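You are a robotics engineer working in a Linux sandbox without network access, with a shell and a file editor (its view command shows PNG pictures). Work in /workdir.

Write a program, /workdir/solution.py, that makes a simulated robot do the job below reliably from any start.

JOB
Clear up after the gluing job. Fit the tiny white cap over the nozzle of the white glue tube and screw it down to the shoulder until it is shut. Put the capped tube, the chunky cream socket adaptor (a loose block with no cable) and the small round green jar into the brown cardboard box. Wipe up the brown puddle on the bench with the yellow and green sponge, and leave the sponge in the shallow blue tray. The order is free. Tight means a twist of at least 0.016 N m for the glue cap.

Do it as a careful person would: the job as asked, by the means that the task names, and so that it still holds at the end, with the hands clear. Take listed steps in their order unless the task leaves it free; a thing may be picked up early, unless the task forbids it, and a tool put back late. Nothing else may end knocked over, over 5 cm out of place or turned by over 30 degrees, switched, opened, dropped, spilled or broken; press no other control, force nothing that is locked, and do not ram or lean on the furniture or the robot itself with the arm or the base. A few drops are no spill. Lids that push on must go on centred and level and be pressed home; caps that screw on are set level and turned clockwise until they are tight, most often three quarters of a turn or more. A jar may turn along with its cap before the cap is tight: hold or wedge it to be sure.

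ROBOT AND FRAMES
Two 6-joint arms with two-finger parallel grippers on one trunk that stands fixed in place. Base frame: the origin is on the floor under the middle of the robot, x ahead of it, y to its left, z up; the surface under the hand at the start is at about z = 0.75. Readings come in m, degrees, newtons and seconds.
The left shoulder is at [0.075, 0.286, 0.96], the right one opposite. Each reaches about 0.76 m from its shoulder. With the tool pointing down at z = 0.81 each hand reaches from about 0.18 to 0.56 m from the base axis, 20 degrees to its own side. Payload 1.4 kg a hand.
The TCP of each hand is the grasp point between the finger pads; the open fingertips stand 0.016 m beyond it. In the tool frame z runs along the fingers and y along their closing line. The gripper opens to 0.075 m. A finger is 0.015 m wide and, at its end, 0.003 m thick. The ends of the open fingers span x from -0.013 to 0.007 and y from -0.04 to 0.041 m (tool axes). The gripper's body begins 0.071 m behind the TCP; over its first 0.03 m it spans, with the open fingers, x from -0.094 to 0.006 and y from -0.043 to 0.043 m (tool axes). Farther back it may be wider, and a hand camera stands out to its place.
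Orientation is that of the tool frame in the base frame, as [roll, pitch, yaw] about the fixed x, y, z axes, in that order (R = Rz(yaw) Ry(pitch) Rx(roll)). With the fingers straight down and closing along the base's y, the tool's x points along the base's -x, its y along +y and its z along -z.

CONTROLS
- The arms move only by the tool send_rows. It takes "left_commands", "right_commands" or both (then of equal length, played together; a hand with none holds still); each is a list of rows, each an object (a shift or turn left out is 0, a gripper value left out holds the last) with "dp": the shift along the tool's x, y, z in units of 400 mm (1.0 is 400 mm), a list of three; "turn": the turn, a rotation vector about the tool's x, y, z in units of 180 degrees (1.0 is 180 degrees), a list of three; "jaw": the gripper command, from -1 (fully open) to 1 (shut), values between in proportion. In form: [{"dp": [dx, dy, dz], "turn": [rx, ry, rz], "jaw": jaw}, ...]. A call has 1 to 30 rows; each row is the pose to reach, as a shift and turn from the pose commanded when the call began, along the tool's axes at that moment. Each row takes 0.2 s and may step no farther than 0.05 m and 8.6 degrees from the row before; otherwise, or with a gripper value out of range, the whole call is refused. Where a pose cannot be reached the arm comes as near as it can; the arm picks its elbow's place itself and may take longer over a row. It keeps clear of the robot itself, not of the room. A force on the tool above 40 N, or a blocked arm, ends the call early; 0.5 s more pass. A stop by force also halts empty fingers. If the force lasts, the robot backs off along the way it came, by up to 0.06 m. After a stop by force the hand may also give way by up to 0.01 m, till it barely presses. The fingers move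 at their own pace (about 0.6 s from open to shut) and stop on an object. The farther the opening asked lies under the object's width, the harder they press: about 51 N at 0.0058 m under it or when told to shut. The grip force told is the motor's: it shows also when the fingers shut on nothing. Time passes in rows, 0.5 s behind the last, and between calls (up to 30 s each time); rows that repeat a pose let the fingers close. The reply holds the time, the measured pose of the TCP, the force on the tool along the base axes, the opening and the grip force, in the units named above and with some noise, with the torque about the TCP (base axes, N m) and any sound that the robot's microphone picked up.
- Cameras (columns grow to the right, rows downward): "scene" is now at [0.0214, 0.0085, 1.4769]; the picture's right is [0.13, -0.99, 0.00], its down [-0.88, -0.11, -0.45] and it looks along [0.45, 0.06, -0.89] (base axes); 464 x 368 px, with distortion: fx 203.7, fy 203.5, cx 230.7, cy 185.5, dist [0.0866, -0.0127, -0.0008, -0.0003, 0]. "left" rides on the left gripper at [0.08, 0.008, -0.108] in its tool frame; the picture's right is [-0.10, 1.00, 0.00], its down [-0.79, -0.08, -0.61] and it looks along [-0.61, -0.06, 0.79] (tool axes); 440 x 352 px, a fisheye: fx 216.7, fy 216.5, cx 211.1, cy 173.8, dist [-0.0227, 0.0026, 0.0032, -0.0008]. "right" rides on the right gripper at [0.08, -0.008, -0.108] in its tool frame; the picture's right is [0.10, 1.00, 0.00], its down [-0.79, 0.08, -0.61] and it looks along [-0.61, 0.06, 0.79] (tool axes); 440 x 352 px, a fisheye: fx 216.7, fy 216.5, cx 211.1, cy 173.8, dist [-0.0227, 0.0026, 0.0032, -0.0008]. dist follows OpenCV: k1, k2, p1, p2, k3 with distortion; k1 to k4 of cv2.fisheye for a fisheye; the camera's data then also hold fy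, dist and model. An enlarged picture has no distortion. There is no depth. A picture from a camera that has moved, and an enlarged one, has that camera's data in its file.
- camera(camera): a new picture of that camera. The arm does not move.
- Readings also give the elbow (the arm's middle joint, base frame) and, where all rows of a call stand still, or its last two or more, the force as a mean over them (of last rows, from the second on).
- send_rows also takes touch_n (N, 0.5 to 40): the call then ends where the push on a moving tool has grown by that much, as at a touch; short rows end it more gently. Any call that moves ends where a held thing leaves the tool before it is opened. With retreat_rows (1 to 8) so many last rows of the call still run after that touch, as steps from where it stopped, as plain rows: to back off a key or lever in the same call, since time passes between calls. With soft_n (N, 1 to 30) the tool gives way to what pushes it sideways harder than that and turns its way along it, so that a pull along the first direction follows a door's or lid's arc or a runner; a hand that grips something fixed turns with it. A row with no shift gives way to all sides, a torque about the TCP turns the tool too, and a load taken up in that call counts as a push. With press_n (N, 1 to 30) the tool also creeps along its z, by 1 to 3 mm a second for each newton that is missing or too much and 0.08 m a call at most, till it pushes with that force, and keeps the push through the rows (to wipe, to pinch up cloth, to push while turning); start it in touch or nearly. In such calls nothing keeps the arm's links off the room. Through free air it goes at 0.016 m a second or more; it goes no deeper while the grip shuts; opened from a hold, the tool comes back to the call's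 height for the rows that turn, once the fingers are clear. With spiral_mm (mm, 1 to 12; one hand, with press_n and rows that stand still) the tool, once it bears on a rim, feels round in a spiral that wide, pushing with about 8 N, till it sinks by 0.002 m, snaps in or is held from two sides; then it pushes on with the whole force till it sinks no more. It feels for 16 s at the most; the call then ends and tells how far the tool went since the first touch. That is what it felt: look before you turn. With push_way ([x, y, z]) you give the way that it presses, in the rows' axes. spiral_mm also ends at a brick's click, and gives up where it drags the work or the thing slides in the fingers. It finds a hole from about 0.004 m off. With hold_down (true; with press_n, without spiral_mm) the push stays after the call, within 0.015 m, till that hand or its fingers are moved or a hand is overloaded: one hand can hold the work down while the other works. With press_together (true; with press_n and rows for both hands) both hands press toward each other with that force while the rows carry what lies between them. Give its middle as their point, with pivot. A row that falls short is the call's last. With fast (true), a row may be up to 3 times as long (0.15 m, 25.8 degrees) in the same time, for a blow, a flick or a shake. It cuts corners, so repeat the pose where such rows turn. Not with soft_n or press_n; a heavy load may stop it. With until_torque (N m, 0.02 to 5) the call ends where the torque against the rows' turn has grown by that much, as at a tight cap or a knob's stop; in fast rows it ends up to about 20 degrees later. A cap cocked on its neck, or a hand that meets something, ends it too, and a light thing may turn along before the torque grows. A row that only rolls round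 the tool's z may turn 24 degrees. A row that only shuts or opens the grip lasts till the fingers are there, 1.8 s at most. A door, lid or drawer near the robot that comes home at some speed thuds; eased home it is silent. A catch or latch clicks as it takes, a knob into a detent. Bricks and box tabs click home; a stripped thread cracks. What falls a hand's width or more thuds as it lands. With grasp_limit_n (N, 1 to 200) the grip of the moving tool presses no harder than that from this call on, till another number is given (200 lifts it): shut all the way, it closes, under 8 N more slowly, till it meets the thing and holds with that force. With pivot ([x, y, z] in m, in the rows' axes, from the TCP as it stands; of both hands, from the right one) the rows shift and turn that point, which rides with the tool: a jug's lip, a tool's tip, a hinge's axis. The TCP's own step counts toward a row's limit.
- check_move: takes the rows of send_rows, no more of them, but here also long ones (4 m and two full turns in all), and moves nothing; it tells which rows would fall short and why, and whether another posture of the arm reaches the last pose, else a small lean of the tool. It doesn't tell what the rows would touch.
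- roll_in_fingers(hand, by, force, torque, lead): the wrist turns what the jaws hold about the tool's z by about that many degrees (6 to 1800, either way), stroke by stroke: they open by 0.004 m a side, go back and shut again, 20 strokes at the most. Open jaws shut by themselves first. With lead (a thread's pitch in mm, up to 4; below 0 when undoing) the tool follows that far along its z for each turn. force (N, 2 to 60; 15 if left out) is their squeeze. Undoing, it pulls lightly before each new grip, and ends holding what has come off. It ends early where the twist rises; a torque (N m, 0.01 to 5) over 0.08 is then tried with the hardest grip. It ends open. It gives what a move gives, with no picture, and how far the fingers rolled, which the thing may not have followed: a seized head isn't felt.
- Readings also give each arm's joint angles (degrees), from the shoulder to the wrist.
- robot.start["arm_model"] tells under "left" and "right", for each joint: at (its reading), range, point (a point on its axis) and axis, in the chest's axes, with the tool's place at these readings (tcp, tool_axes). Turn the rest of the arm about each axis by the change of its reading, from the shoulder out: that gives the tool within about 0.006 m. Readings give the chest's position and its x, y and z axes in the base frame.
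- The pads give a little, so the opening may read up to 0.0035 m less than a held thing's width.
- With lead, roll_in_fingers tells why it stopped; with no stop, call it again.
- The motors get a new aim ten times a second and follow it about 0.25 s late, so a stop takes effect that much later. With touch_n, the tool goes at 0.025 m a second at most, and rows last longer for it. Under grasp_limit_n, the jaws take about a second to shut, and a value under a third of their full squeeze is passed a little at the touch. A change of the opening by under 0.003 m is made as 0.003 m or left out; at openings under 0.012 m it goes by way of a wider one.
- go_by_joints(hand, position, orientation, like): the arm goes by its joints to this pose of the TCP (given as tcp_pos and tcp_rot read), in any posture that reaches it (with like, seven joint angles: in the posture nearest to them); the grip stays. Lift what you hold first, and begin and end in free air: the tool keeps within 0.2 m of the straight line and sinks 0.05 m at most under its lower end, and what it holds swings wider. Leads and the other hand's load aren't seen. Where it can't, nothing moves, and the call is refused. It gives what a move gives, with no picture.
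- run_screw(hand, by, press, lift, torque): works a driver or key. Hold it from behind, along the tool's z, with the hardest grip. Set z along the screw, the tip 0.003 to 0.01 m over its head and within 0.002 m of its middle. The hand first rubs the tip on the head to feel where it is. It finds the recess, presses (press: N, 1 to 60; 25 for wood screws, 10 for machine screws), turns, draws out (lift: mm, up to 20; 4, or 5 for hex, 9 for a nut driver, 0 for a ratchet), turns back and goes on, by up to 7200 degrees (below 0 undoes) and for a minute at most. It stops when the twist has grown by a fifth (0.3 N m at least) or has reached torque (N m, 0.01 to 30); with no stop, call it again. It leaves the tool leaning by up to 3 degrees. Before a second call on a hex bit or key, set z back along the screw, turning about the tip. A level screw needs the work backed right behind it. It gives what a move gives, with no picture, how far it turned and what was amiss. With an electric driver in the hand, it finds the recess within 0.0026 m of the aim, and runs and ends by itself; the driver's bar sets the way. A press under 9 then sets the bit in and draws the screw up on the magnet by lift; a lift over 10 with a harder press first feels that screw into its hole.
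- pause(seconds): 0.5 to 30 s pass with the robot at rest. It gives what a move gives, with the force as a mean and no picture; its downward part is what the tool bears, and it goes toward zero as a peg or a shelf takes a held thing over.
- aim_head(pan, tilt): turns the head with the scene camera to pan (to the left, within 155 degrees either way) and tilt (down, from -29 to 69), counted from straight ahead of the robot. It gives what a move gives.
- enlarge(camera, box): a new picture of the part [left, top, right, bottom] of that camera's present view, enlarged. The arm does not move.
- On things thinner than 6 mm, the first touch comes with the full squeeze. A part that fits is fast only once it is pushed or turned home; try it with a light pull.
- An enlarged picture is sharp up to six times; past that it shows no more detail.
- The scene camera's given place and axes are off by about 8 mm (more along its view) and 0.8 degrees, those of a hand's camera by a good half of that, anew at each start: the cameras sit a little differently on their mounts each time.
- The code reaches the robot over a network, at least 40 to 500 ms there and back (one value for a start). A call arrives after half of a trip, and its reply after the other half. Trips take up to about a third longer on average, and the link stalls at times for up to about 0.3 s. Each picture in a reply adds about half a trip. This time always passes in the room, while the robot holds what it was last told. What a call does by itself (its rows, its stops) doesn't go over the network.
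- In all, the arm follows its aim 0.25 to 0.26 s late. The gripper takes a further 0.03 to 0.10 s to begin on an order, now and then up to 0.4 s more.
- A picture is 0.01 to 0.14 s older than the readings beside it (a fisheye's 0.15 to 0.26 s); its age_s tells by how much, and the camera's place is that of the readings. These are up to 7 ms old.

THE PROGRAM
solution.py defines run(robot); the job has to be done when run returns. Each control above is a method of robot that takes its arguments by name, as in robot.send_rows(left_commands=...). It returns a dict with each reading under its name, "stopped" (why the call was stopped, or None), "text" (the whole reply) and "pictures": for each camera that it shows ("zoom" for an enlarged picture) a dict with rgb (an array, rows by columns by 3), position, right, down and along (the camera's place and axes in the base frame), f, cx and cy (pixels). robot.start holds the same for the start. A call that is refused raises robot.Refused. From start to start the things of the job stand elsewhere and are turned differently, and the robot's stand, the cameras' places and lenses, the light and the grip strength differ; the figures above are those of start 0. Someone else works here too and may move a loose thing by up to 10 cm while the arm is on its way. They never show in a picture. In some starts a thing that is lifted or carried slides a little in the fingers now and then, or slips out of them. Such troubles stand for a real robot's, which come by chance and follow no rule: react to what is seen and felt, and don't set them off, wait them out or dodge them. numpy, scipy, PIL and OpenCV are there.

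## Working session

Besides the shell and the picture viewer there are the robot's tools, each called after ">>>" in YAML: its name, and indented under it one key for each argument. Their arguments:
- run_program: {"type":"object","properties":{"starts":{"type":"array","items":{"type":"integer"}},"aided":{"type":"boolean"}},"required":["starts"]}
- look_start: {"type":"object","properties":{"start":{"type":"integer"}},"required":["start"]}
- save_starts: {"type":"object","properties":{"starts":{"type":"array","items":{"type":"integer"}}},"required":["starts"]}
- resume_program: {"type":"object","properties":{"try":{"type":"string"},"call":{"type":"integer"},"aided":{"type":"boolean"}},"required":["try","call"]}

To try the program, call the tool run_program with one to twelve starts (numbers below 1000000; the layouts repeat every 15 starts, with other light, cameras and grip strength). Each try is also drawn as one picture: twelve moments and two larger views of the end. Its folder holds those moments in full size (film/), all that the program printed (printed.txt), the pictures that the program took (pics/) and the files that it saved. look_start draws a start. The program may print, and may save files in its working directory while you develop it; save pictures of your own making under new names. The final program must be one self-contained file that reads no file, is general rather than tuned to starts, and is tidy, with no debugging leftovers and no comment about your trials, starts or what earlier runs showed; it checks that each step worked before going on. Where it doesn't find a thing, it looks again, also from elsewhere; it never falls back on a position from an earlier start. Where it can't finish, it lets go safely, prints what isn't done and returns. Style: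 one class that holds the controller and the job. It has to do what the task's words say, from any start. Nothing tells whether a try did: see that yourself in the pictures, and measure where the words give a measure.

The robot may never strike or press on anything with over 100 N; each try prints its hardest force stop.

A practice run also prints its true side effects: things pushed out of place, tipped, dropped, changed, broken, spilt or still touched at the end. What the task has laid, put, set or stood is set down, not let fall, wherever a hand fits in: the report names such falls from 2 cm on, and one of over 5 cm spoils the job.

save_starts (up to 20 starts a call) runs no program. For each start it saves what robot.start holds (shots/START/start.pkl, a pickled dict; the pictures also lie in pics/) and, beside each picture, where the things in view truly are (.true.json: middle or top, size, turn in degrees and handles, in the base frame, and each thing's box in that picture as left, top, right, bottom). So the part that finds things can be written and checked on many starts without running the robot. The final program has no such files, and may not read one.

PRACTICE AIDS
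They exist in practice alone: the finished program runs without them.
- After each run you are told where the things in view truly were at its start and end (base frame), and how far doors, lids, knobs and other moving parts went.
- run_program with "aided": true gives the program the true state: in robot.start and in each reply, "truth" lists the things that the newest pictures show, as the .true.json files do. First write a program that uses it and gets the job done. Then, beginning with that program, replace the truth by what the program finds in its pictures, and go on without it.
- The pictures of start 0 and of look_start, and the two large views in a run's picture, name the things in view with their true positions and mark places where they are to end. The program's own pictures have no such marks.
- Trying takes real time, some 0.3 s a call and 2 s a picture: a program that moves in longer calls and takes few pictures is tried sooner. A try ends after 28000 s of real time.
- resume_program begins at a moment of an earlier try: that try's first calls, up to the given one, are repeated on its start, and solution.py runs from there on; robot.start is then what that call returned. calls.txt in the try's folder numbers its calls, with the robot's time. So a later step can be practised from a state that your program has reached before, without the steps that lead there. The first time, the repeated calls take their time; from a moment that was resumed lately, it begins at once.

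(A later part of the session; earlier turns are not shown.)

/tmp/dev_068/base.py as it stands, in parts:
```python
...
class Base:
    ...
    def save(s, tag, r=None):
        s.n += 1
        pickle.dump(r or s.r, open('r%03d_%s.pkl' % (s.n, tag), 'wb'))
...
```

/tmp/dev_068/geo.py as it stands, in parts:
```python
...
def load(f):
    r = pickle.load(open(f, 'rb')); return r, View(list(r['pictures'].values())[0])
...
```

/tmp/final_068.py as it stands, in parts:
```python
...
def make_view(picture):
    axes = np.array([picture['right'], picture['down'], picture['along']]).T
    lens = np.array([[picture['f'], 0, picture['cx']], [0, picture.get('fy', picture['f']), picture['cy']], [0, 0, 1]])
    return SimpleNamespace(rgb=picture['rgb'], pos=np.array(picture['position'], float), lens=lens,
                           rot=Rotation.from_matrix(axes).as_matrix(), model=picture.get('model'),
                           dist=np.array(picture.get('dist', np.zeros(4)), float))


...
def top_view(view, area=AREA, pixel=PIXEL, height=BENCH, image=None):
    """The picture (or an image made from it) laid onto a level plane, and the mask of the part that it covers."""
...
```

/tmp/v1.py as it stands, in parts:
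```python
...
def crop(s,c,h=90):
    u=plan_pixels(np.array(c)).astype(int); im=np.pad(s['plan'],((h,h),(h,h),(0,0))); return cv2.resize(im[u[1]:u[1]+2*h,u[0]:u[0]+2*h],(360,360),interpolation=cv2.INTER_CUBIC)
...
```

>>> run_program:
  starts: [106,107,108,121,122,123,124,126,128,130,132,134]

```text
start 106: the program ran to its end; ended at 618 s after 341 calls; force stops 0; side effects: none; picture: runs/069_start106/film.png
truly, at the start (base frame, m): screen glue tube middle [0.5, -0.109, 0.796], turned 89.0 degrees; box for repaired phones middle [0.427, 0.289, 0.78], turned 19.0 degrees; cream socket adaptor middle [0.5, -0.114, 0.769], turned 90.0 degrees; flux jar middle [0.52, 0.02, 0.762], turned 90.0 degrees; sponge middle [0.352, -0.317, 0.766]; parts tray top [0.42, -0.443, 0.751], turned 147.0 degrees; green flux lid middle [0.52, 0.02, 0.771], turned 90.0 degrees; parts tray middle [0.42, -0.443, 0.759], turned 149.0 degrees; hot air heat knob middle [0.569, -0.452, 0.808], turned to -0.0 degrees (shut -120.0, open 120.0); yellow screwdriver middle [0.613, -0.228, 0.756], turned 87.0 degrees; hot air station plug middle [0.61, 0.15, 0.783], turned 90.0 degrees; red screwdriver middle [0.636, -0.238, 0.756], turned 98.0 degrees; hot air station flex middle [0.613, -0.082, 0.757]; charging hub plug middle [0.61, 0.247, 0.783], turned 90.0 degrees
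truly, at the end (base frame, m): screen glue tube middle [0.464, 0.318, 0.761], turned 109.0 degrees; box for repaired phones middle [0.427, 0.289, 0.78], turned 19.0 degrees; cream socket adaptor middle [0.383, 0.305, 0.772], turned 109.0 degrees; flux jar middle [0.404, 0.23, 0.765], turned -93.0 degrees; sponge middle [0.42, -0.445, 0.768]; parts tray top [0.42, -0.444, 0.751], turned 147.0 degrees; parts tray middle [0.42, -0.444, 0.759], turned 149.0 degrees; green flux lid middle [0.404, 0.23, 0.774], turned -93.0 degrees; hot air heat knob middle [0.569, -0.452, 0.808], turned to -0.0 degrees (shut -120.0, open 120.0); glue cap middle [0.485, 0.26, 0.769], turned 153.0 degrees; soldering station plug middle [0.61, 0.441, 0.783], turned 90.0 degrees
truly, parts that move: hot air heat knob turns from -120 (shut) to 120 (open) degrees: -0 at the start, -0 to -0 on the way, -0 at the end; hot air switch turns from 12 (shut) to -12 (open) degrees: 12 at the start, 12 to 12 on the way, 12 at the end; iron heat knob turns from -120 (shut) to 120 (open) degrees: 0 at the start, 0 to 0 on the way, 0 at the end

start 107: the program ran to its end; ended at 621 s after 337 calls; force stops 0; side effects: none; picture: runs/069_start107/film.png
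truly, at the start (base frame, m): screen glue tube middle [0.5, -0.059, 0.796], turned 89.0 degrees; box for repaired phones middle [0.44, 0.312, 0.78], turned 7.0 degrees; cream socket adaptor middle [0.5, -0.064, 0.769], turned 90.0 degrees; flux jar middle [0.52, 0.07, 0.762], turned 90.0 degrees; sponge middle [0.408, -0.319, 0.766]; parts tray top [0.52, -0.29, 0.751], turned 88.0 degrees; parts tray middle [0.52, -0.29, 0.759], turned 90.0 degrees; hot air heat knob middle [0.569, -0.402, 0.808], turned to -0.0 degrees (shut -120.0, open 120.0); green flux lid middle [0.52, 0.07, 0.771], turned 90.0 degrees; yellow screwdriver middle [0.613, -0.178, 0.756], turned 87.0 degrees; red screwdriver middle [0.636, -0.188, 0.756], turned 98.0 degrees; hot air station middle [0.645, -0.416, 0.817], turned -90.0 degrees; hot air station flex middle [0.613, -0.032, 0.757]; hot air station plug middle [0.61, 0.2, 0.783], turned 90.0 degrees; hot air handpiece middle [0.684, -0.338, 0.795], turned -180.0 degrees
truly, at the end (base frame, m): screen glue tube middle [0.397, 0.294, 0.761], turned -85.0 degrees; box for repaired phones middle [0.44, 0.312, 0.78], turned 7.0 degrees; cream socket adaptor middle [0.476, 0.293, 0.772], turned -83.0 degrees; flux jar middle [0.46, 0.363, 0.765], turned 78.0 degrees; sponge middle [0.521, -0.289, 0.768]; parts tray top [0.52, -0.29, 0.751], turned 88.0 degrees; glue cap middle [0.391, 0.355, 0.769], turned -173.0 degrees; green flux lid middle [0.46, 0.363, 0.774], turned 78.0 degrees; hot air heat knob middle [0.569, -0.402, 0.808], turned to -0.0 degrees (shut -120.0, open 120.0); parts tray middle [0.52, -0.29, 0.759], turned 90.0 degrees; soldering station plug middle [0.61, 0.491, 0.783], turned 90.0 degrees; black phone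 charger middle [0.61, 0.394, 0.792], turned 90.0 degrees
truly, parts that move: hot air heat knob turns from -120 (shut) to 120 (open) degrees: -0 at the start, -0 to -0 on the way, -0 at the end; hot air switch turns from 12 (shut) to -12 (open) degrees: 12 at the start, 12 to 12 on the way, 12 at the end; iron heat knob turns from -120 (shut) to 120 (open) degrees: 0 at the start, 0 to 0 on the way, 0 at the end

start 108: the program ran to its end; ended at 554 s after 354 calls; force stops 0; side effects: none; picture: runs/069_start108/film.png
truly, at the start (base frame, m): screen glue tube middle [0.5, -0.058, 0.796], turned 89.0 degrees; box for repaired phones middle [0.432, 0.347, 0.78], turned -62.0 degrees; cream socket adaptor middle [0.5, -0.064, 0.769], turned 90.0 degrees; flux jar middle [0.52, 0.07, 0.762], turned 90.0 degrees; sponge middle [0.405, -0.278, 0.766]; parts tray top [0.52, -0.29, 0.751], turned 88.0 degrees; green flux lid middle [0.52, 0.07, 0.771], turned 90.0 degrees; parts tray middle [0.52, -0.29, 0.759], turned 90.0 degrees; yellow screwdriver middle [0.613, -0.178, 0.756], turned 87.0 degrees; hot air heat knob middle [0.569, -0.402, 0.808], turned to -0.0 degrees (shut -120.0, open 120.0); hot air station flex middle [0.613, -0.032, 0.757]; red screwdriver middle [0.636, -0.188, 0.756], turned 98.0 degrees; hot air station plug middle [0.61, 0.2, 0.783], turned 90.0 degrees; hot air switch middle [0.574, -0.445, 0.807], turned to 12.0 degrees (shut 12.0, open -12.0)
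truly, at the end (base frame, m): screen glue tube middle [0.439, 0.302, 0.761], turned -152.0 degrees; box for repaired phones middle [0.432, 0.347, 0.78], turned -62.0 degrees; cream socket adaptor middle [0.427, 0.396, 0.772], turned 117.0 degrees; flux jar middle [0.377, 0.357, 0.765], turned 115.0 degrees; sponge middle [0.519, -0.289, 0.768]; parts tray top [0.52, -0.29, 0.751], turned 88.0 degrees; green flux lid middle [0.377, 0.357, 0.774], turned 115.0 degrees; glue cap middle [0.493, 0.331, 0.769], turned 119.0 degrees; hot air heat knob middle [0.569, -0.402, 0.808], turned to -0.0 degrees (shut -120.0, open 120.0); black phone charger middle [0.61, 0.394, 0.792], turned 90.0 degrees; soldering station plug middle [0.61, 0.491, 0.783], turned 90.0 degrees
truly, parts that move: hot air heat knob turns from -120 (shut) to 120 (open) degrees: -0 at the start, -0 to -0 on the way, -0 at the end; hot air switch turns from 12 (shut) to -12 (open) degrees: 12 at the start, 12 to 12 on the way, 12 at the end; iron heat knob turns from -120 (shut) to 120 (open) degrees: 0 at the start, 0 to 0 on the way, 0 at the end
Setback: the adaptor is not where it was

start 121: the program ran to its end; ended at 617 s after 378 calls; force stops 0; side effects: none; picture: runs/069_start121/film.png
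truly, at the start (base frame, m): screen glue tube middle [0.5, -0.109, 0.796], turned 89.0 degrees; box for repaired phones middle [0.427, 0.289, 0.78], turned 19.0 degrees; cream socket adaptor middle [0.5, -0.114, 0.769], turned 90.0 degrees; flux jar middle [0.52, 0.02, 0.762], turned 90.0 degrees; sponge middle [0.352, -0.317, 0.766]; parts tray top [0.42, -0.443, 0.751], turned 147.0 degrees; parts tray middle [0.42, -0.443, 0.759], turned 149.0 degrees; green flux lid middle [0.52, 0.02, 0.771], turned 90.0 degrees; hot air heat knob middle [0.569, -0.452, 0.808], turned to -0.0 degrees (shut -120.0, open 120.0); yellow screwdriver middle [0.613, -0.228, 0.756], turned 87.0 degrees; hot air station plug middle [0.61, 0.15, 0.783], turned 90.0 degrees; red screwdriver middle [0.636, -0.238, 0.756], turned 98.0 degrees; hot air station flex middle [0.613, -0.082, 0.757]; hot air station middle [0.645, -0.466, 0.817], turned -90.0 degrees; grey phone battery middle [0.645, 0.0, 0.753], turned 172.0 degrees
truly, at the end (base frame, m): screen glue tube middle [0.474, 0.291, 0.76], turned 109.0 degrees; box for repaired phones middle [0.427, 0.289, 0.78], turned 19.0 degrees; cream socket adaptor middle [0.384, 0.302, 0.772], turned 109.0 degrees; flux jar middle [0.398, 0.235, 0.765], turned 72.0 degrees; sponge middle [0.418, -0.443, 0.768]; parts tray top [0.42, -0.443, 0.751], turned 147.0 degrees; parts tray middle [0.42, -0.443, 0.759], turned 149.0 degrees; glue cap middle [0.454, 0.349, 0.769], turned -133.0 degrees; green flux lid middle [0.398, 0.235, 0.774], turned 72.0 degrees; hot air heat knob middle [0.569, -0.452, 0.808], turned to -0.0 degrees (shut -120.0, open 120.0); soldering station plug middle [0.61, 0.441, 0.783], turned 90.0 degrees
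truly, parts that move: hot air heat knob turns from -120 (shut) to 120 (open) degrees: -0 at the start, -0 to -0 on the way, -0 at the end; hot air switch turns from 12 (shut) to -12 (open) degrees: 12 at the start, 12 to 12 on the way, 12 at the end; soldering station switch turns from 12 (shut) to -12 (open) degrees: 12 at the start, 12 to 12 on the way, 12 at the end; iron heat knob turns from -120 (shut) to 120 (open) degrees: 0 at the start, 0 to 0 on the way, 0 at the end
Setback: the left hand stopped: stopped in row 5 (left hand): the held thing left the tool; the commanded pose is now the measured one

start 122: the program ran to its end; ended at 575 s after 335 calls; force stops 0; side effects: none; picture: runs/069_start122/film.png
truly, at the start (base frame, m): screen glue tube middle [0.5, -0.058, 0.796], turned 89.0 degrees; box for repaired phones middle [0.44, 0.312, 0.78], turned 7.0 degrees; cream socket adaptor middle [0.5, -0.064, 0.769], turned 90.0 degrees; flux jar middle [0.52, 0.07, 0.762], turned 90.0 degrees; sponge middle [0.408, -0.319, 0.766]; parts tray top [0.52, -0.29, 0.751], turned 88.0 degrees; green flux lid middle [0.52, 0.07, 0.771], turned 90.0 degrees; parts tray middle [0.52, -0.29, 0.759], turned 90.0 degrees; yellow screwdriver middle [0.613, -0.178, 0.756], turned 87.0 degrees; hot air heat knob middle [0.569, -0.402, 0.808], turned to -0.0 degrees (shut -120.0, open 120.0); hot air station flex middle [0.613, -0.032, 0.757]; hot air station plug middle [0.61, 0.2, 0.783], turned 90.0 degrees; red screwdriver middle [0.636, -0.188, 0.756], turned 98.0 degrees
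truly, at the end (base frame, m): screen glue tube middle [0.487, 0.304, 0.761], turned -84.0 degrees; box for repaired phones middle [0.44, 0.312, 0.78], turned 7.0 degrees; cream socket adaptor middle [0.409, 0.282, 0.772], turned -83.0 degrees; flux jar middle [0.392, 0.356, 0.765], turned 32.0 degrees; sponge middle [0.519, -0.288, 0.768]; parts tray top [0.52, -0.29, 0.751], turned 88.0 degrees; green flux lid middle [0.392, 0.356, 0.774], turned 32.0 degrees; glue cap middle [0.481, 0.365, 0.769], turned 2.0 degrees; hot air heat knob middle [0.569, -0.402, 0.808], turned to -0.0 degrees (shut -120.0, open 120.0); parts tray middle [0.52, -0.29, 0.759], turned 90.0 degrees
truly, parts that move: hot air heat knob turns from -120 (shut) to 120 (open) degrees: -0 at the start, -0 to -0 on the way, -0 at the end; hot air switch turns from 12 (shut) to -12 (open) degrees: 12 at the start, 12 to 12 on the way, 12 at the end; soldering station switch turns from 12 (shut) to -12 (open) degrees: 12 at the start, 12 to 12 on the way, 12 at the end; iron heat knob turns from -120 (shut) to 120 (open) degrees: 0 at the start, 0 to 0 on the way, 0 at the end

start 123: the program ran to its end; ended at 615 s after 337 calls; force stops 0; side effects: none; picture: runs/069_start123/film.png
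truly, at the start (base frame, m): screen glue tube middle [0.5, -0.058, 0.796], turned 89.0 degrees; box for repaired phones middle [0.432, 0.347, 0.78], turned -62.0 degrees; cream socket adaptor middle [0.5, -0.064, 0.769], turned 90.0 degrees; flux jar middle [0.52, 0.07, 0.762], turned 90.0 degrees; sponge middle [0.405, -0.278, 0.766]; parts tray top [0.52, -0.29, 0.751], turned 88.0 degrees; green flux lid middle [0.52, 0.07, 0.771], turned 90.0 degrees; parts tray middle [0.52, -0.29, 0.759], turned 90.0 degrees; yellow screwdriver middle [0.613, -0.178, 0.756], turned 87.0 degrees; hot air heat knob middle [0.569, -0.402, 0.808], turned to -0.0 degrees (shut -120.0, open 120.0); hot air station flex middle [0.613, -0.032, 0.757]; red screwdriver middle [0.636, -0.188, 0.756], turned 98.0 degrees; hot air station plug middle [0.61, 0.2, 0.783], turned 90.0 degrees
truly, at the end (base frame, m): screen glue tube middle [0.405, 0.38, 0.761], turned -155.0 degrees; box for repaired phones middle [0.436, 0.347, 0.78], turned -62.0 degrees; cream socket adaptor middle [0.427, 0.303, 0.772], turned -153.0 degrees; flux jar middle [0.479, 0.364, 0.765], turned -94.0 degrees; sponge middle [0.516, -0.284, 0.768]; parts tray top [0.519, -0.289, 0.751], turned 88.0 degrees; glue cap middle [0.46, 0.406, 0.769], turned -70.0 degrees; green flux lid middle [0.479, 0.364, 0.774], turned -94.0 degrees; hot air heat knob middle [0.569, -0.402, 0.808], turned to 0.0 degrees (shut -120.0, open 120.0); soldering station plug middle [0.61, 0.491, 0.783], turned 90.0 degrees; black phone charger middle [0.61, 0.394, 0.792], turned 90.0 degrees
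truly, parts that move: hot air heat knob turns from -120 (shut) to 120 (open) degrees: -0 at the start, -0 to -0 on the way, 0 at the end; hot air switch turns from 12 (shut) to -12 (open) degrees: 12 at the start, 12 to 12 on the way, 12 at the end; iron heat knob turns from -120 (shut) to 120 (open) degrees: 0 at the start, 0 to 0 on the way, 0 at the end

start 124: the program ran to its end; ended at 622 s after 343 calls; force stops 0; side effects: none; picture: runs/069_start124/film.png
truly, at the start (base frame, m): screen glue tube middle [0.5, -0.109, 0.796], turned 89.0 degrees; box for repaired phones middle [0.427, 0.25, 0.78], turned -78.0 degrees; cream socket adaptor middle [0.5, -0.114, 0.769], turned 90.0 degrees; flux jar middle [0.52, 0.02, 0.762], turned 90.0 degrees; sponge middle [0.41, -0.3, 0.766]; parts tray top [0.409, -0.42, 0.751], turned 15.0 degrees; parts tray middle [0.409, -0.42, 0.759], turned 17.0 degrees; green flux lid middle [0.52, 0.02, 0.771], turned 90.0 degrees; hot air heat knob middle [0.569, -0.452, 0.808], turned to -0.0 degrees (shut -120.0, open 120.0); yellow screwdriver middle [0.613, -0.228, 0.756], turned 87.0 degrees; red screwdriver middle [0.636, -0.238, 0.756], turned 98.0 degrees; hot air station plug middle [0.61, 0.15, 0.783], turned 90.0 degrees; hot air station flex middle [0.613, -0.082, 0.757]; hot air station middle [0.645, -0.466, 0.817], turned -90.0 degrees; grey phone battery middle [0.645, 0.0, 0.753], turned 172.0 degrees
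truly, at the end (base frame, m): screen glue tube middle [0.403, 0.288, 0.761], turned -170.0 degrees; box for repaired phones middle [0.427, 0.25, 0.78], turned -78.0 degrees; cream socket adaptor middle [0.408, 0.211, 0.772], turned -168.0 degrees; flux jar middle [0.478, 0.215, 0.765], turned 116.0 degrees; sponge middle [0.409, -0.419, 0.768]; parts tray top [0.409, -0.42, 0.751], turned 15.0 degrees; parts tray middle [0.409, -0.42, 0.759], turned 17.0 degrees; glue cap middle [0.463, 0.299, 0.769], turned 132.0 degrees; hot air heat knob middle [0.569, -0.452, 0.808], turned to -0.0 degrees (shut -120.0, open 120.0); green flux lid middle [0.478, 0.215, 0.774], turned 116.0 degrees; soldering station plug middle [0.61, 0.441, 0.783], turned 90.0 degrees; black phone charger middle [0.61, 0.344, 0.792], turned 90.0 degrees
truly, parts that move: hot air heat knob turns from -120 (shut) to 120 (open) degrees: -0 at the start, -0 to -0 on the way, -0 at the end; hot air switch turns from 12 (shut) to -12 (open) degrees: 12 at the start, 12 to 12 on the way, 12 at the end; soldering station switch turns from 12 (shut) to -12 (open) degrees: 12 at the start, 12 to 12 on the way, 12 at the end

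start 126: the program ran to its end; ended at 516 s after 323 calls; force stops 0; side effects: none; picture: runs/069_start126/film.png
truly, at the start (base frame, m): screen glue tube middle [0.5, -0.059, 0.796], turned 89.0 degrees; box for repaired phones middle [0.424, 0.316, 0.78], turned -52.0 degrees; cream socket adaptor middle [0.5, -0.064, 0.769], turned 90.0 degrees; flux jar middle [0.52, 0.07, 0.762], turned 90.0 degrees; sponge middle [0.408, -0.378, 0.766]; parts tray top [0.506, -0.236, 0.751], turned -173.0 degrees; green flux lid middle [0.52, 0.07, 0.771], turned 90.0 degrees; parts tray middle [0.506, -0.236, 0.759], turned -171.0 degrees; yellow screwdriver middle [0.613, -0.178, 0.756], turned 87.0 degrees; hot air heat knob middle [0.569, -0.402, 0.808], turned to -0.0 degrees (shut -120.0, open 120.0); hot air station plug middle [0.61, 0.2, 0.783], turned 90.0 degrees; hot air station flex middle [0.613, -0.032, 0.757]; red screwdriver middle [0.636, -0.188, 0.756], turned 98.0 degrees; grey phone battery middle [0.645, 0.05, 0.753], turned 172.0 degrees
truly, at the end (base frame, m): screen glue tube middle [0.383, 0.342, 0.761], turned -142.0 degrees; box for repaired phones middle [0.424, 0.316, 0.78], turned -51.0 degrees; cream socket adaptor middle [0.456, 0.31, 0.772], turned 128.0 degrees; flux jar middle [0.413, 0.267, 0.765], turned -168.0 degrees; sponge middle [0.507, -0.236, 0.768]; parts tray top [0.506, -0.236, 0.751], turned -173.0 degrees; glue cap middle [0.431, 0.38, 0.769], turned 37.0 degrees; green flux lid middle [0.413, 0.267, 0.774], turned -168.0 degrees; hot air heat knob middle [0.569, -0.402, 0.808], turned to -0.0 degrees (shut -120.0, open 120.0); black phone charger middle [0.61, 0.394, 0.792], turned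 90.0 degrees; soldering station plug middle [0.61, 0.491, 0.783], turned 90.0 degrees
truly, parts that move: hot air heat knob turns from -120 (shut) to 120 (open) degrees: -0 at the start, -0 to -0 on the way, -0 at the end; hot air switch turns from 12 (shut) to -12 (open) degrees: 12 at the start, 12 to 12 on the way, 12 at the end; iron heat knob turns from -120 (shut) to 120 (open) degrees: 0 at the start, 0 to 0 on the way, 0 at the end

start 128: the program ran to its end; ended at 570 s after 326 calls; force stops 0; side effects: none; picture: runs/069_start128/film.png
truly, at the start (base frame, m): screen glue tube middle [0.5, -0.109, 0.796], turned 89.0 degrees; box for repaired phones middle [0.413, 0.293, 0.78], turned -27.0 degrees; cream socket adaptor middle [0.5, -0.114, 0.769], turned 90.0 degrees; flux jar middle [0.52, 0.02, 0.762], turned 90.0 degrees; sponge middle [0.379, -0.367, 0.766]; parts tray top [0.479, -0.441, 0.751], turned -102.0 degrees; parts tray middle [0.479, -0.441, 0.759], turned -100.0 degrees; green flux lid middle [0.52, 0.02, 0.771], turned 90.0 degrees; hot air heat knob middle [0.569, -0.452, 0.808], turned to -0.0 degrees (shut -120.0, open 120.0); yellow screwdriver middle [0.613, -0.228, 0.756], turned 87.0 degrees; red screwdriver middle [0.636, -0.238, 0.756], turned 98.0 degrees; hot air station flex middle [0.613, -0.082, 0.757]; hot air station middle [0.645, -0.466, 0.817], turned -90.0 degrees; hot air station plug middle [0.61, 0.15, 0.783], turned 90.0 degrees; hot air handpiece middle [0.684, -0.388, 0.795], turned -180.0 degrees; hot air cradle middle [0.693, -0.388, 0.78], turned 90.0 degrees
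truly, at the end (base frame, m): screen glue tube middle [0.445, 0.263, 0.761], turned -118.0 degrees; box for repaired phones middle [0.413, 0.293, 0.78], turned -27.0 degrees; cream socket adaptor middle [0.369, 0.285, 0.772], turned -117.0 degrees; flux jar middle [0.393, 0.353, 0.765], turned 165.0 degrees; sponge middle [0.479, -0.439, 0.768]; parts tray top [0.479, -0.441, 0.751], turned -102.0 degrees; green flux lid middle [0.393, 0.353, 0.774], turned 165.0 degrees; parts tray middle [0.479, -0.441, 0.759], turned -100.0 degrees; hot air heat knob middle [0.569, -0.452, 0.808], turned to -0.0 degrees (shut -120.0, open 120.0); soldering station plug middle [0.61, 0.441, 0.783], turned 90.0 degrees
truly, parts that move: hot air heat knob turns from -120 (shut) to 120 (open) degrees: -0 at the start, -0 to -0 on the way, -0 at the end; hot air switch turns from 12 (shut) to -12 (open) degrees: 12 at the start, 12 to 12 on the way, 12 at the end; soldering station switch turns from 12 (shut) to -12 (open) degrees: 12 at the start, 12 to 12 on the way, 12 at the end; iron heat knob turns from -120 (shut) to 120 (open) degrees: 0 at the start, 0 to 0 on the way, 0 at the end

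start 130: the program ran to its end; ended at 538 s after 348 calls; force stops 0; side effects: none; picture: runs/069_start130/film.png
truly, at the start (base frame, m): screen glue tube middle [0.5, -0.058, 0.796], turned 89.0 degrees; box for repaired phones middle [0.465, 0.361, 0.78], turned 94.0 degrees; cream socket adaptor middle [0.5, -0.064, 0.769], turned 90.0 degrees; flux jar middle [0.52, 0.07, 0.762], turned 90.0 degrees; sponge middle [0.413, -0.347, 0.766]; parts tray top [0.52, -0.29, 0.751], turned 88.0 degrees; green flux lid middle [0.52, 0.07, 0.771], turned 90.0 degrees; parts tray middle [0.52, -0.29, 0.759], turned 90.0 degrees; yellow screwdriver middle [0.613, -0.178, 0.756], turned 87.0 degrees; hot air heat knob middle [0.569, -0.402, 0.808], turned to -0.0 degrees (shut -120.0, open 120.0); hot air station plug middle [0.61, 0.2, 0.783], turned 90.0 degrees; red screwdriver middle [0.636, -0.188, 0.756], turned 98.0 degrees; hot air station flex middle [0.613, -0.032, 0.757]
truly, at the end (base frame, m): screen glue tube middle [0.458, 0.318, 0.761], turned -177.0 degrees; box for repaired phones middle [0.47, 0.361, 0.78], turned 93.0 degrees; cream socket adaptor middle [0.441, 0.399, 0.772], turned -91.0 degrees; flux jar middle [0.512, 0.376, 0.765], turned 122.0 degrees; sponge middle [0.519, -0.286, 0.768]; parts tray top [0.52, -0.29, 0.751], turned 88.0 degrees; green flux lid middle [0.512, 0.376, 0.774], turned 122.0 degrees; hot air heat knob middle [0.569, -0.402, 0.808], turned to -0.0 degrees (shut -120.0, open 120.0); glue cap middle [0.519, 0.322, 0.769], turned -91.0 degrees; parts tray middle [0.52, -0.29, 0.759], turned 90.0 degrees; soldering station plug middle [0.61, 0.491, 0.783], turned 90.0 degrees; black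 phone charger middle [0.61, 0.394, 0.792], turned 90.0 degrees
truly, parts that move: hot air heat knob turns from -120 (shut) to 120 (open) degrees: -0 at the start, -0 to -0 on the way, -0 at the end; hot air switch turns from 12 (shut) to -12 (open) degrees: 12 at the start, 12 to 12 on the way, 12 at the end; iron heat knob turns from -120 (shut) to 120 (open) degrees: 0 at the start, 0 to 0 on the way, 0 at the end; soldering station switch turns from 12 (shut) to -12 (open) degrees: 12 at the start, 12 to 12 on the way, 12 at the end

start 132: the program ran to its end; ended at 556 s after 322 calls; force stops 0; side effects: none; picture: runs/069_start132/film.png
truly, at the start (base frame, m): screen glue tube middle [0.45, -0.109, 0.796], turned 89.0 degrees; box for repaired phones middle [0.344, 0.188, 0.78], turned 70.0 degrees; cream socket adaptor middle [0.45, -0.114, 0.769], turned 90.0 degrees; flux jar middle [0.47, 0.02, 0.762], turned 90.0 degrees; sponge middle [0.337, -0.417, 0.766]; parts tray top [0.47, -0.34, 0.751], turned 88.0 degrees; parts tray middle [0.47, -0.34, 0.759], turned 90.0 degrees; hot air heat knob middle [0.519, -0.452, 0.808], turned to -0.0 degrees (shut -120.0, open 120.0); green flux lid middle [0.47, 0.02, 0.771], turned 90.0 degrees; yellow screwdriver middle [0.563, -0.228, 0.756], turned 87.0 degrees; hot air station middle [0.595, -0.466, 0.817], turned -90.0 degrees; red screwdriver middle [0.586, -0.238, 0.756], turned 98.0 degrees; hot air station plug middle [0.56, 0.15, 0.783], turned 90.0 degrees; hot air handpiece middle [0.634, -0.388, 0.795], turned -180.0 degrees; hot air station flex middle [0.563, -0.082, 0.757]; hot air cradle middle [0.643, -0.388, 0.78], turned 90.0 degrees
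truly, at the end (base frame, m): screen glue tube middle [0.322, 0.127, 0.761], turned 169.0 degrees; box for repaired phones middle [0.341, 0.174, 0.78], turned 82.0 degrees; cream socket adaptor middle [0.309, 0.222, 0.772], turned 173.0 degrees; flux jar middle [0.382, 0.174, 0.765], turned 121.0 degrees; sponge middle [0.469, -0.336, 0.768]; parts tray top [0.469, -0.34, 0.751], turned 88.0 degrees; hot air heat knob middle [0.519, -0.452, 0.808], turned to -0.0 degrees (shut -120.0, open 120.0); parts tray middle [0.469, -0.34, 0.759], turned 90.0 degrees; soldering station plug middle [0.56, 0.441, 0.783], turned 90.0 degrees; green flux lid middle [0.382, 0.174, 0.774], turned 121.0 degrees; black phone charger middle [0.56, 0.344, 0.792], turned 90.0 degrees; hot air station middle [0.595, -0.466, 0.817], turned -90.0 degrees; iron heat knob middle [0.557, 0.634, 0.78], turned to 0.0 degrees (shut -120.0, open 120.0); glue cap middle [0.382, 0.116, 0.769], turned 91.0 degrees
truly, parts that move: hot air heat knob turns from -120 (shut) to 120 (open) degrees: -0 at the start, -0 to -0 on the way, -0 at the end; soldering station switch turns from 12 (shut) to -12 (open) degrees: 12 at the start, 12 to 12 on the way, 12 at the end; iron heat knob turns from -120 (shut) to 120 (open) degrees: 0 at the start, 0 to 0 on the way, 0 at the end; hot air switch turns from 12 (shut) to -12 (open) degrees: 12 at the start, 12 to 12 on the way, 12 at the end

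start 134: the program ran to its end; ended at 472 s after 298 calls; force stops 0; side effects: none; picture: runs/069_start134/film.png
truly, at the start (base frame, m): screen glue tube middle [0.5, -0.058, 0.796], turned 89.0 degrees; box for repaired phones middle [0.4, 0.259, 0.78], turned 151.0 degrees; cream socket adaptor middle [0.5, -0.064, 0.769], turned 90.0 degrees; flux jar middle [0.52, 0.07, 0.762], turned 90.0 degrees; sponge middle [0.449, -0.264, 0.766]; parts tray top [0.473, -0.403, 0.751], turned 162.0 degrees; parts tray middle [0.473, -0.403, 0.759], turned 164.0 degrees; green flux lid middle [0.52, 0.07, 0.771], turned 90.0 degrees; hot air heat knob middle [0.569, -0.402, 0.808], turned to -0.0 degrees (shut -120.0, open 120.0); yellow screwdriver middle [0.613, -0.178, 0.756], turned 87.0 degrees; red screwdriver middle [0.636, -0.188, 0.756], turned 98.0 degrees; hot air station middle [0.645, -0.416, 0.817], turned -90.0 degrees; hot air station flex middle [0.613, -0.032, 0.757]; hot air station plug middle [0.61, 0.2, 0.783], turned 90.0 degrees; grey phone battery middle [0.645, 0.05, 0.753], turned 172.0 degrees
truly, at the end (base frame, m): screen glue tube middle [0.433, 0.23, 0.761], turned -119.0 degrees; box for repaired phones middle [0.4, 0.259, 0.78], turned 151.0 degrees; cream socket adaptor middle [0.369, 0.298, 0.772], turned 151.0 degrees; flux jar middle [0.344, 0.236, 0.765], turned -119.0 degrees; sponge middle [0.472, -0.405, 0.768]; parts tray top [0.473, -0.403, 0.751], turned 162.0 degrees; green flux lid middle [0.344, 0.236, 0.774], turned -119.0 degrees; parts tray middle [0.473, -0.403, 0.759], turned 164.0 degrees; hot air heat knob middle [0.569, -0.402, 0.808], turned to -0.0 degrees (shut -120.0,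 open 120.0); soldering station plug middle [0.61, 0.491, 0.783], turned 90.0 degrees; black phone charger middle [0.61, 0.394, 0.792], turned 90.0 degrees
truly, parts that move: hot air heat knob turns from -120 (shut) to 120 (open) degrees: -0 at the start, -0 to -0 on the way, -0 at the end; hot air switch turns from 12 (shut) to -12 (open) degrees: 12 at the start, 12 to 12 on the way, 12 at the end
```

```bash
cd /workdir; python3 - <<'E'
from PIL import Image, ImageDraw
import glob
def surveys(s): return [f for f in sorted(glob.glob(f'runs/069_start{s}/pics/*_zoom.png')) if Image.open(f).size==(464,374)]
ss=[106,107,108,121,122,123,124,126,128,130,132,134]
M=Image.new('RGB',(420*4,300*6))
for i,s in enumerate(ss):
    fs=surveys(s)[-3:]
    for j,f in enumerate(fs[:2]):
        im=Image.open(f).convert('RGB').crop((0 if j==0 else 44,50,420 if j==0 else 464,350)); ImageDraw.Draw(im).text((4,4),f'{s} {f.split("/")[-1]}',fill=(255,0,0))
        M.paste(im,(420*(2*(i%2)+1-j),300*(i//2)))
M.save('/tmp/end069.png')
def pics(s,a,b): return [f for f in sorted(glob.glob(f'runs/069_start{s}/pics/*.png')) if a<=int(f.split('/')[-1][:3])<=b]
fs=surveys(132)[1::3]+[f for f in pics(132,100,999) if f.endswith('left.png')]
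print([f.split('/')[-1] for f in fs])
M=Image.new('RGB',(330*4,266*((len(fs)+3)//4)))
for n,f in enumerate(fs):
    im=Image.open(f).convert('RGB').resize((330,266)); ImageDraw.Draw(im).text((4,4),f.split("/")[-1],fill=(255,0,0))
    M.paste(im,(330*(n%4),266*(n//4)))
M.save('/tmp/seq132.png')
E
```

```text
['009_zoom.png', '030_zoom.png', '083_zoom.png', '112_zoom.png', '277_zoom.png', '305_zoom.png', '334_zoom.png', '360_zoom.png', '267_left.png', '324_left.png', '351_left.png']
```

View /tmp/end069.png

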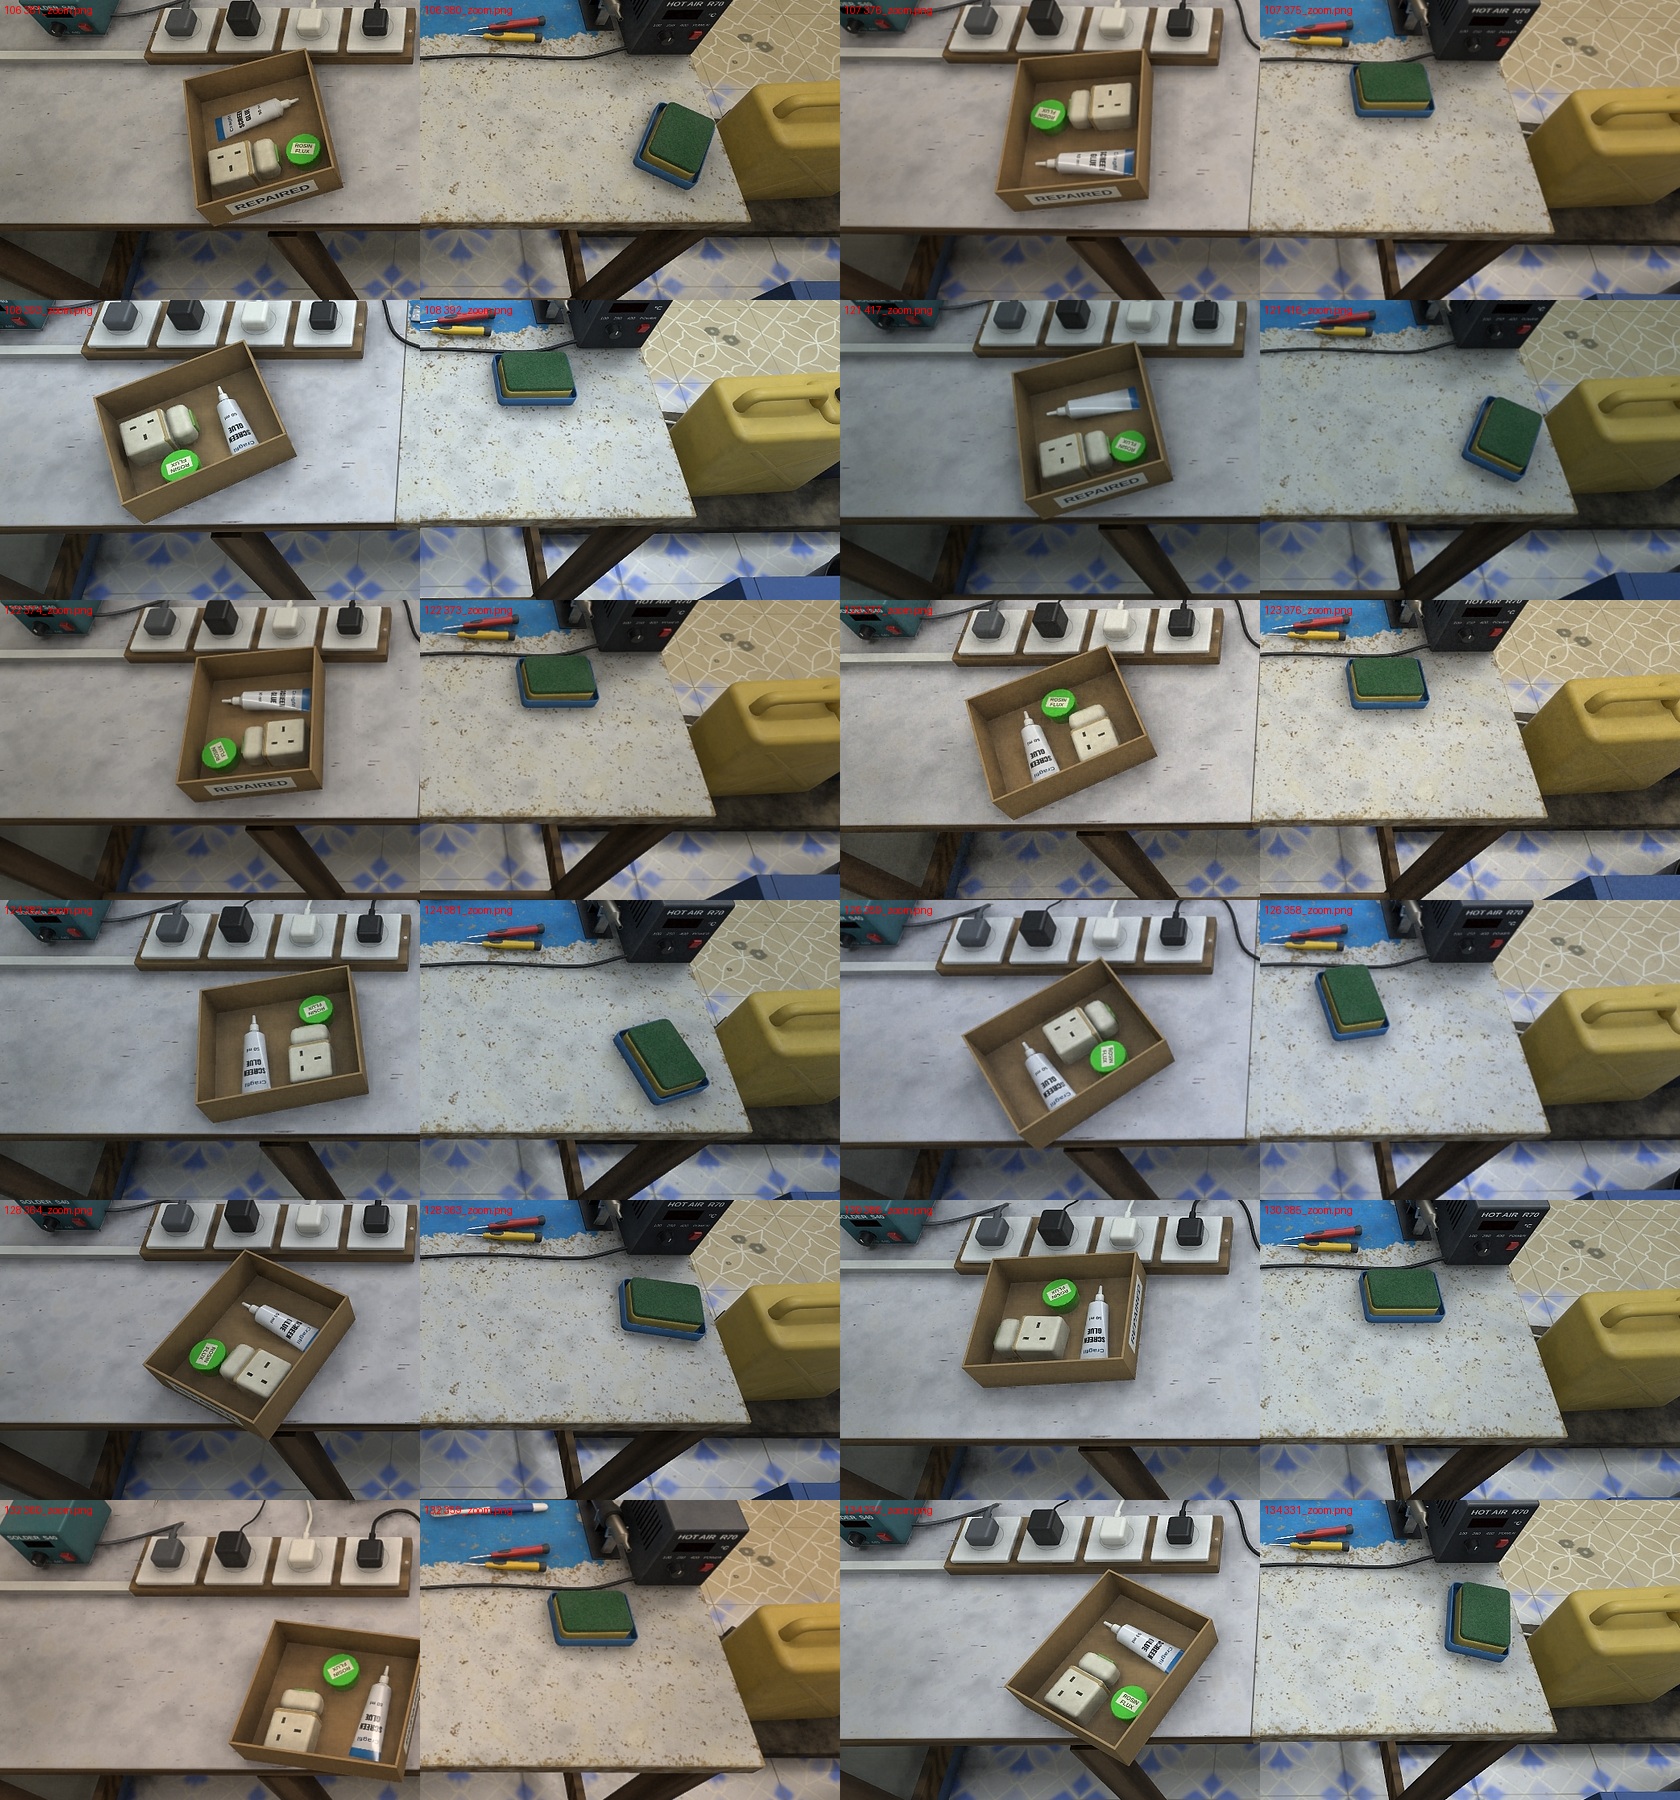

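View /tmp/seq132.png

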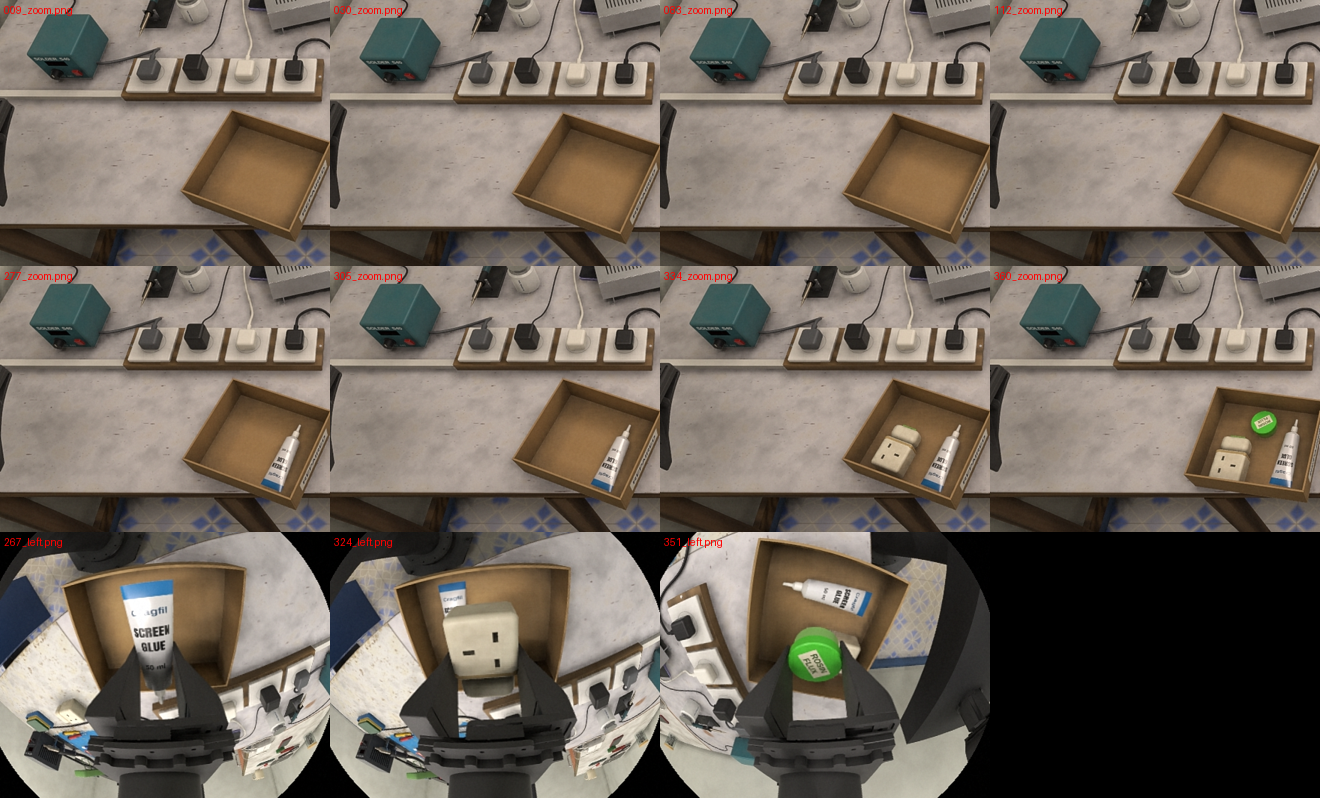

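```bash
cd /workdir; ls runs/069_start132/pics | grep png | awk -F_ '$1>=333' | tr '\n' ' '; python3 - <<'E'
import sys, json, glob, numpy as np, cv2
sys.path.insert(0,'/workdir')
import importlib.util
sp=importlib.util.spec_from_file_location('sol','/tmp/final_068.py'); S=importlib.util.module_from_spec(sp); sp.loader.exec_module(S)
from PIL import Image
def view(f):
    d=json.load(open(f[:-4]+'.json')); d['rgb']=np.array(Image.open(f).convert('RGB')); return S.make_view(d)
fs=[f for f in sorted(glob.glob('runs/069_start132/pics/*.png')) if 336<=int(f.split('/')[-1][:3])<=358]
ims=[np.array(Image.open(f).convert('RGB').resize((440,440))) for f in fs]
for f in ['runs/069_start132/pics/324_left.png','runs/069_start132/pics/351_left.png']:
    ims.append(cv2.resize(S.top_view(view(f),area=(0.15,0.65,-0.05,0.45),pixel=0.001,height=0.81)[0],(440,440)))
while len(ims)%3: ims.append(np.zeros_like(ims[0]))
Image.fromarray(np.vstack([np.hstack(ims[i:i+3]) for i in range(0,len(ims),3)])).save('/tmp/j132.png'); print(fs)
E
python3 - <<'E'
for s in (121,108):
    L=[l.split() for l in open(f'/workdir/runs/069_start{s}/calls.txt')]
    T=[float(l[1]) for l in L]
    print(s,'surveys',[int(L[i][0]) for i in range(len(L)-2) if all(L[i+k][3]=='enlarge' for k in range(3))])
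    P=[(L[i][0],round(T[i]-T[i-1],1)) for i in range(1,len(L)) if L[i][3]=='pause']
    m=sorted(p[1] for p in P)[len(P)//2]
    print([p for p in P if p[1]>m+0.3])
E
```

```text
333_zoom.png 334_zoom.png 335_zoom.png 339_zoom.png 342_zoom.png 351_left.png 359_zoom.png 360_zoom.png 361_zoom.png ['runs/069_start132/pics/339_zoom.png', 'runs/069_start132/pics/342_zoom.png', 'runs/069_start132/pics/351_left.png']
121 surveys [7, 24, 66, 91, 121, 149, 183, 300, 325, 351, 376]
[('114', 1.6)]
108 surveys [7, 24, 64, 91, 136, 183, 287, 300, 326, 352]
[('294', 2.3)]
```

View /tmp/j132.png

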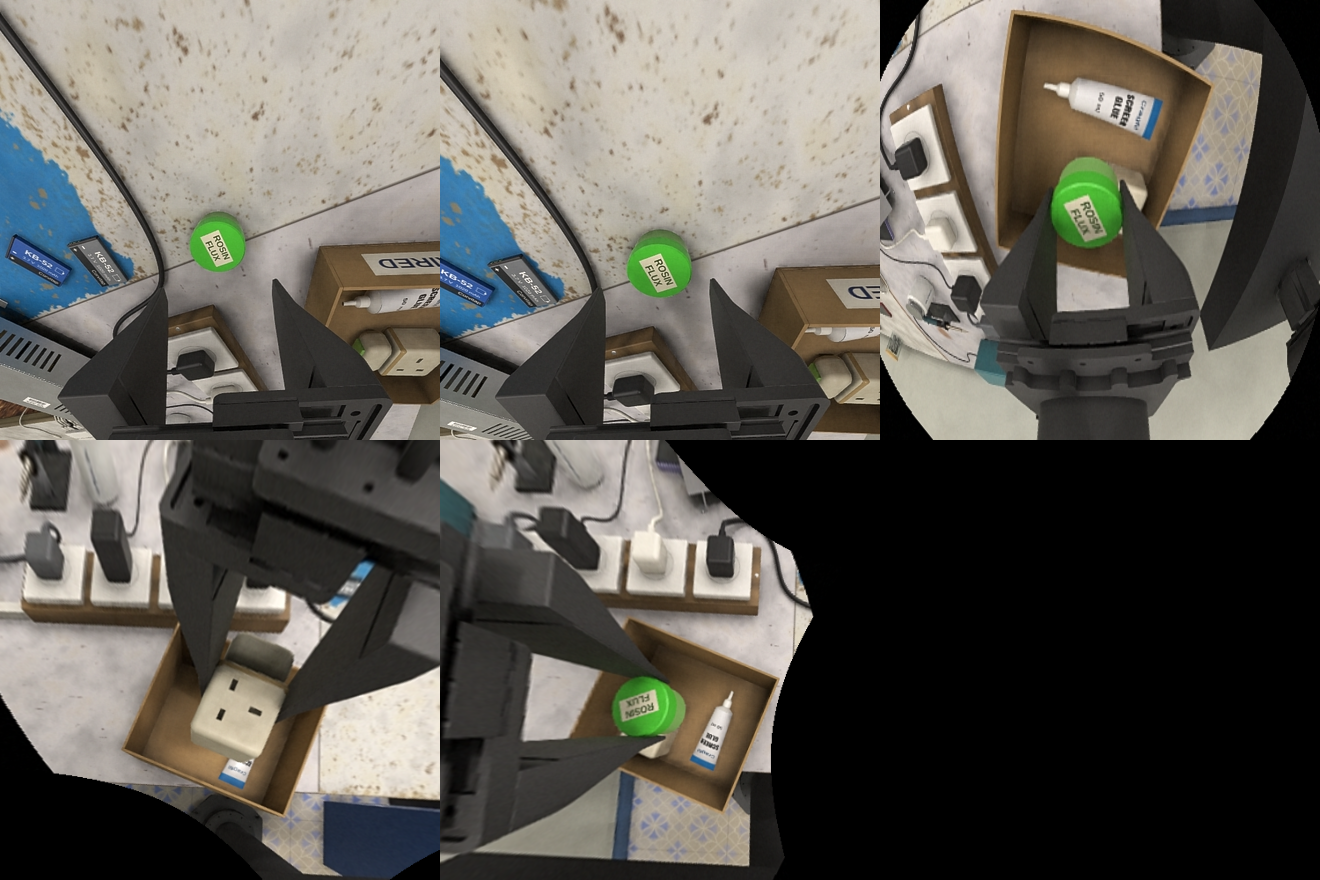

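```bash
cd /workdir; tail -24 runs/069_start132/calls.txt; cmp solution.py /tmp/final_068.py && cat > solution.py <<'E'
def run(robot):
    s = robot.start
    print(s['left_tcp_pos'], s['left_tcp_rot'], s['left_width'], s['left_ft_force'], s['left_joint angles'])
    robot.enlarge(camera='scene', box=[110, 130, 230, 250])
    robot.camera(camera='left')
E
```

```text
299 521.9 s send_rows
300 523.1 s pause
301 523.3 s enlarge
302 525.0 s send_rows
303 526.4 s pause
304 526.7 s enlarge
305 528.6 s send_rows
306 529.6 s send_rows
307 532.2 s send_rows
308 533.5 s send_rows
309 537.0 s send_rows
310 537.9 s send_rows
311 539.1 s pause
312 539.3 s camera
313 542.9 s send_rows
314 544.2 s send_rows
315 545.8 s send_rows
316 547.5 s send_rows
317 553.1 s send_rows
318 554.0 s send_rows
319 555.0 s go_by_joints
320 555.2 s enlarge
321 555.7 s enlarge
322 556.1 s enlarge
```

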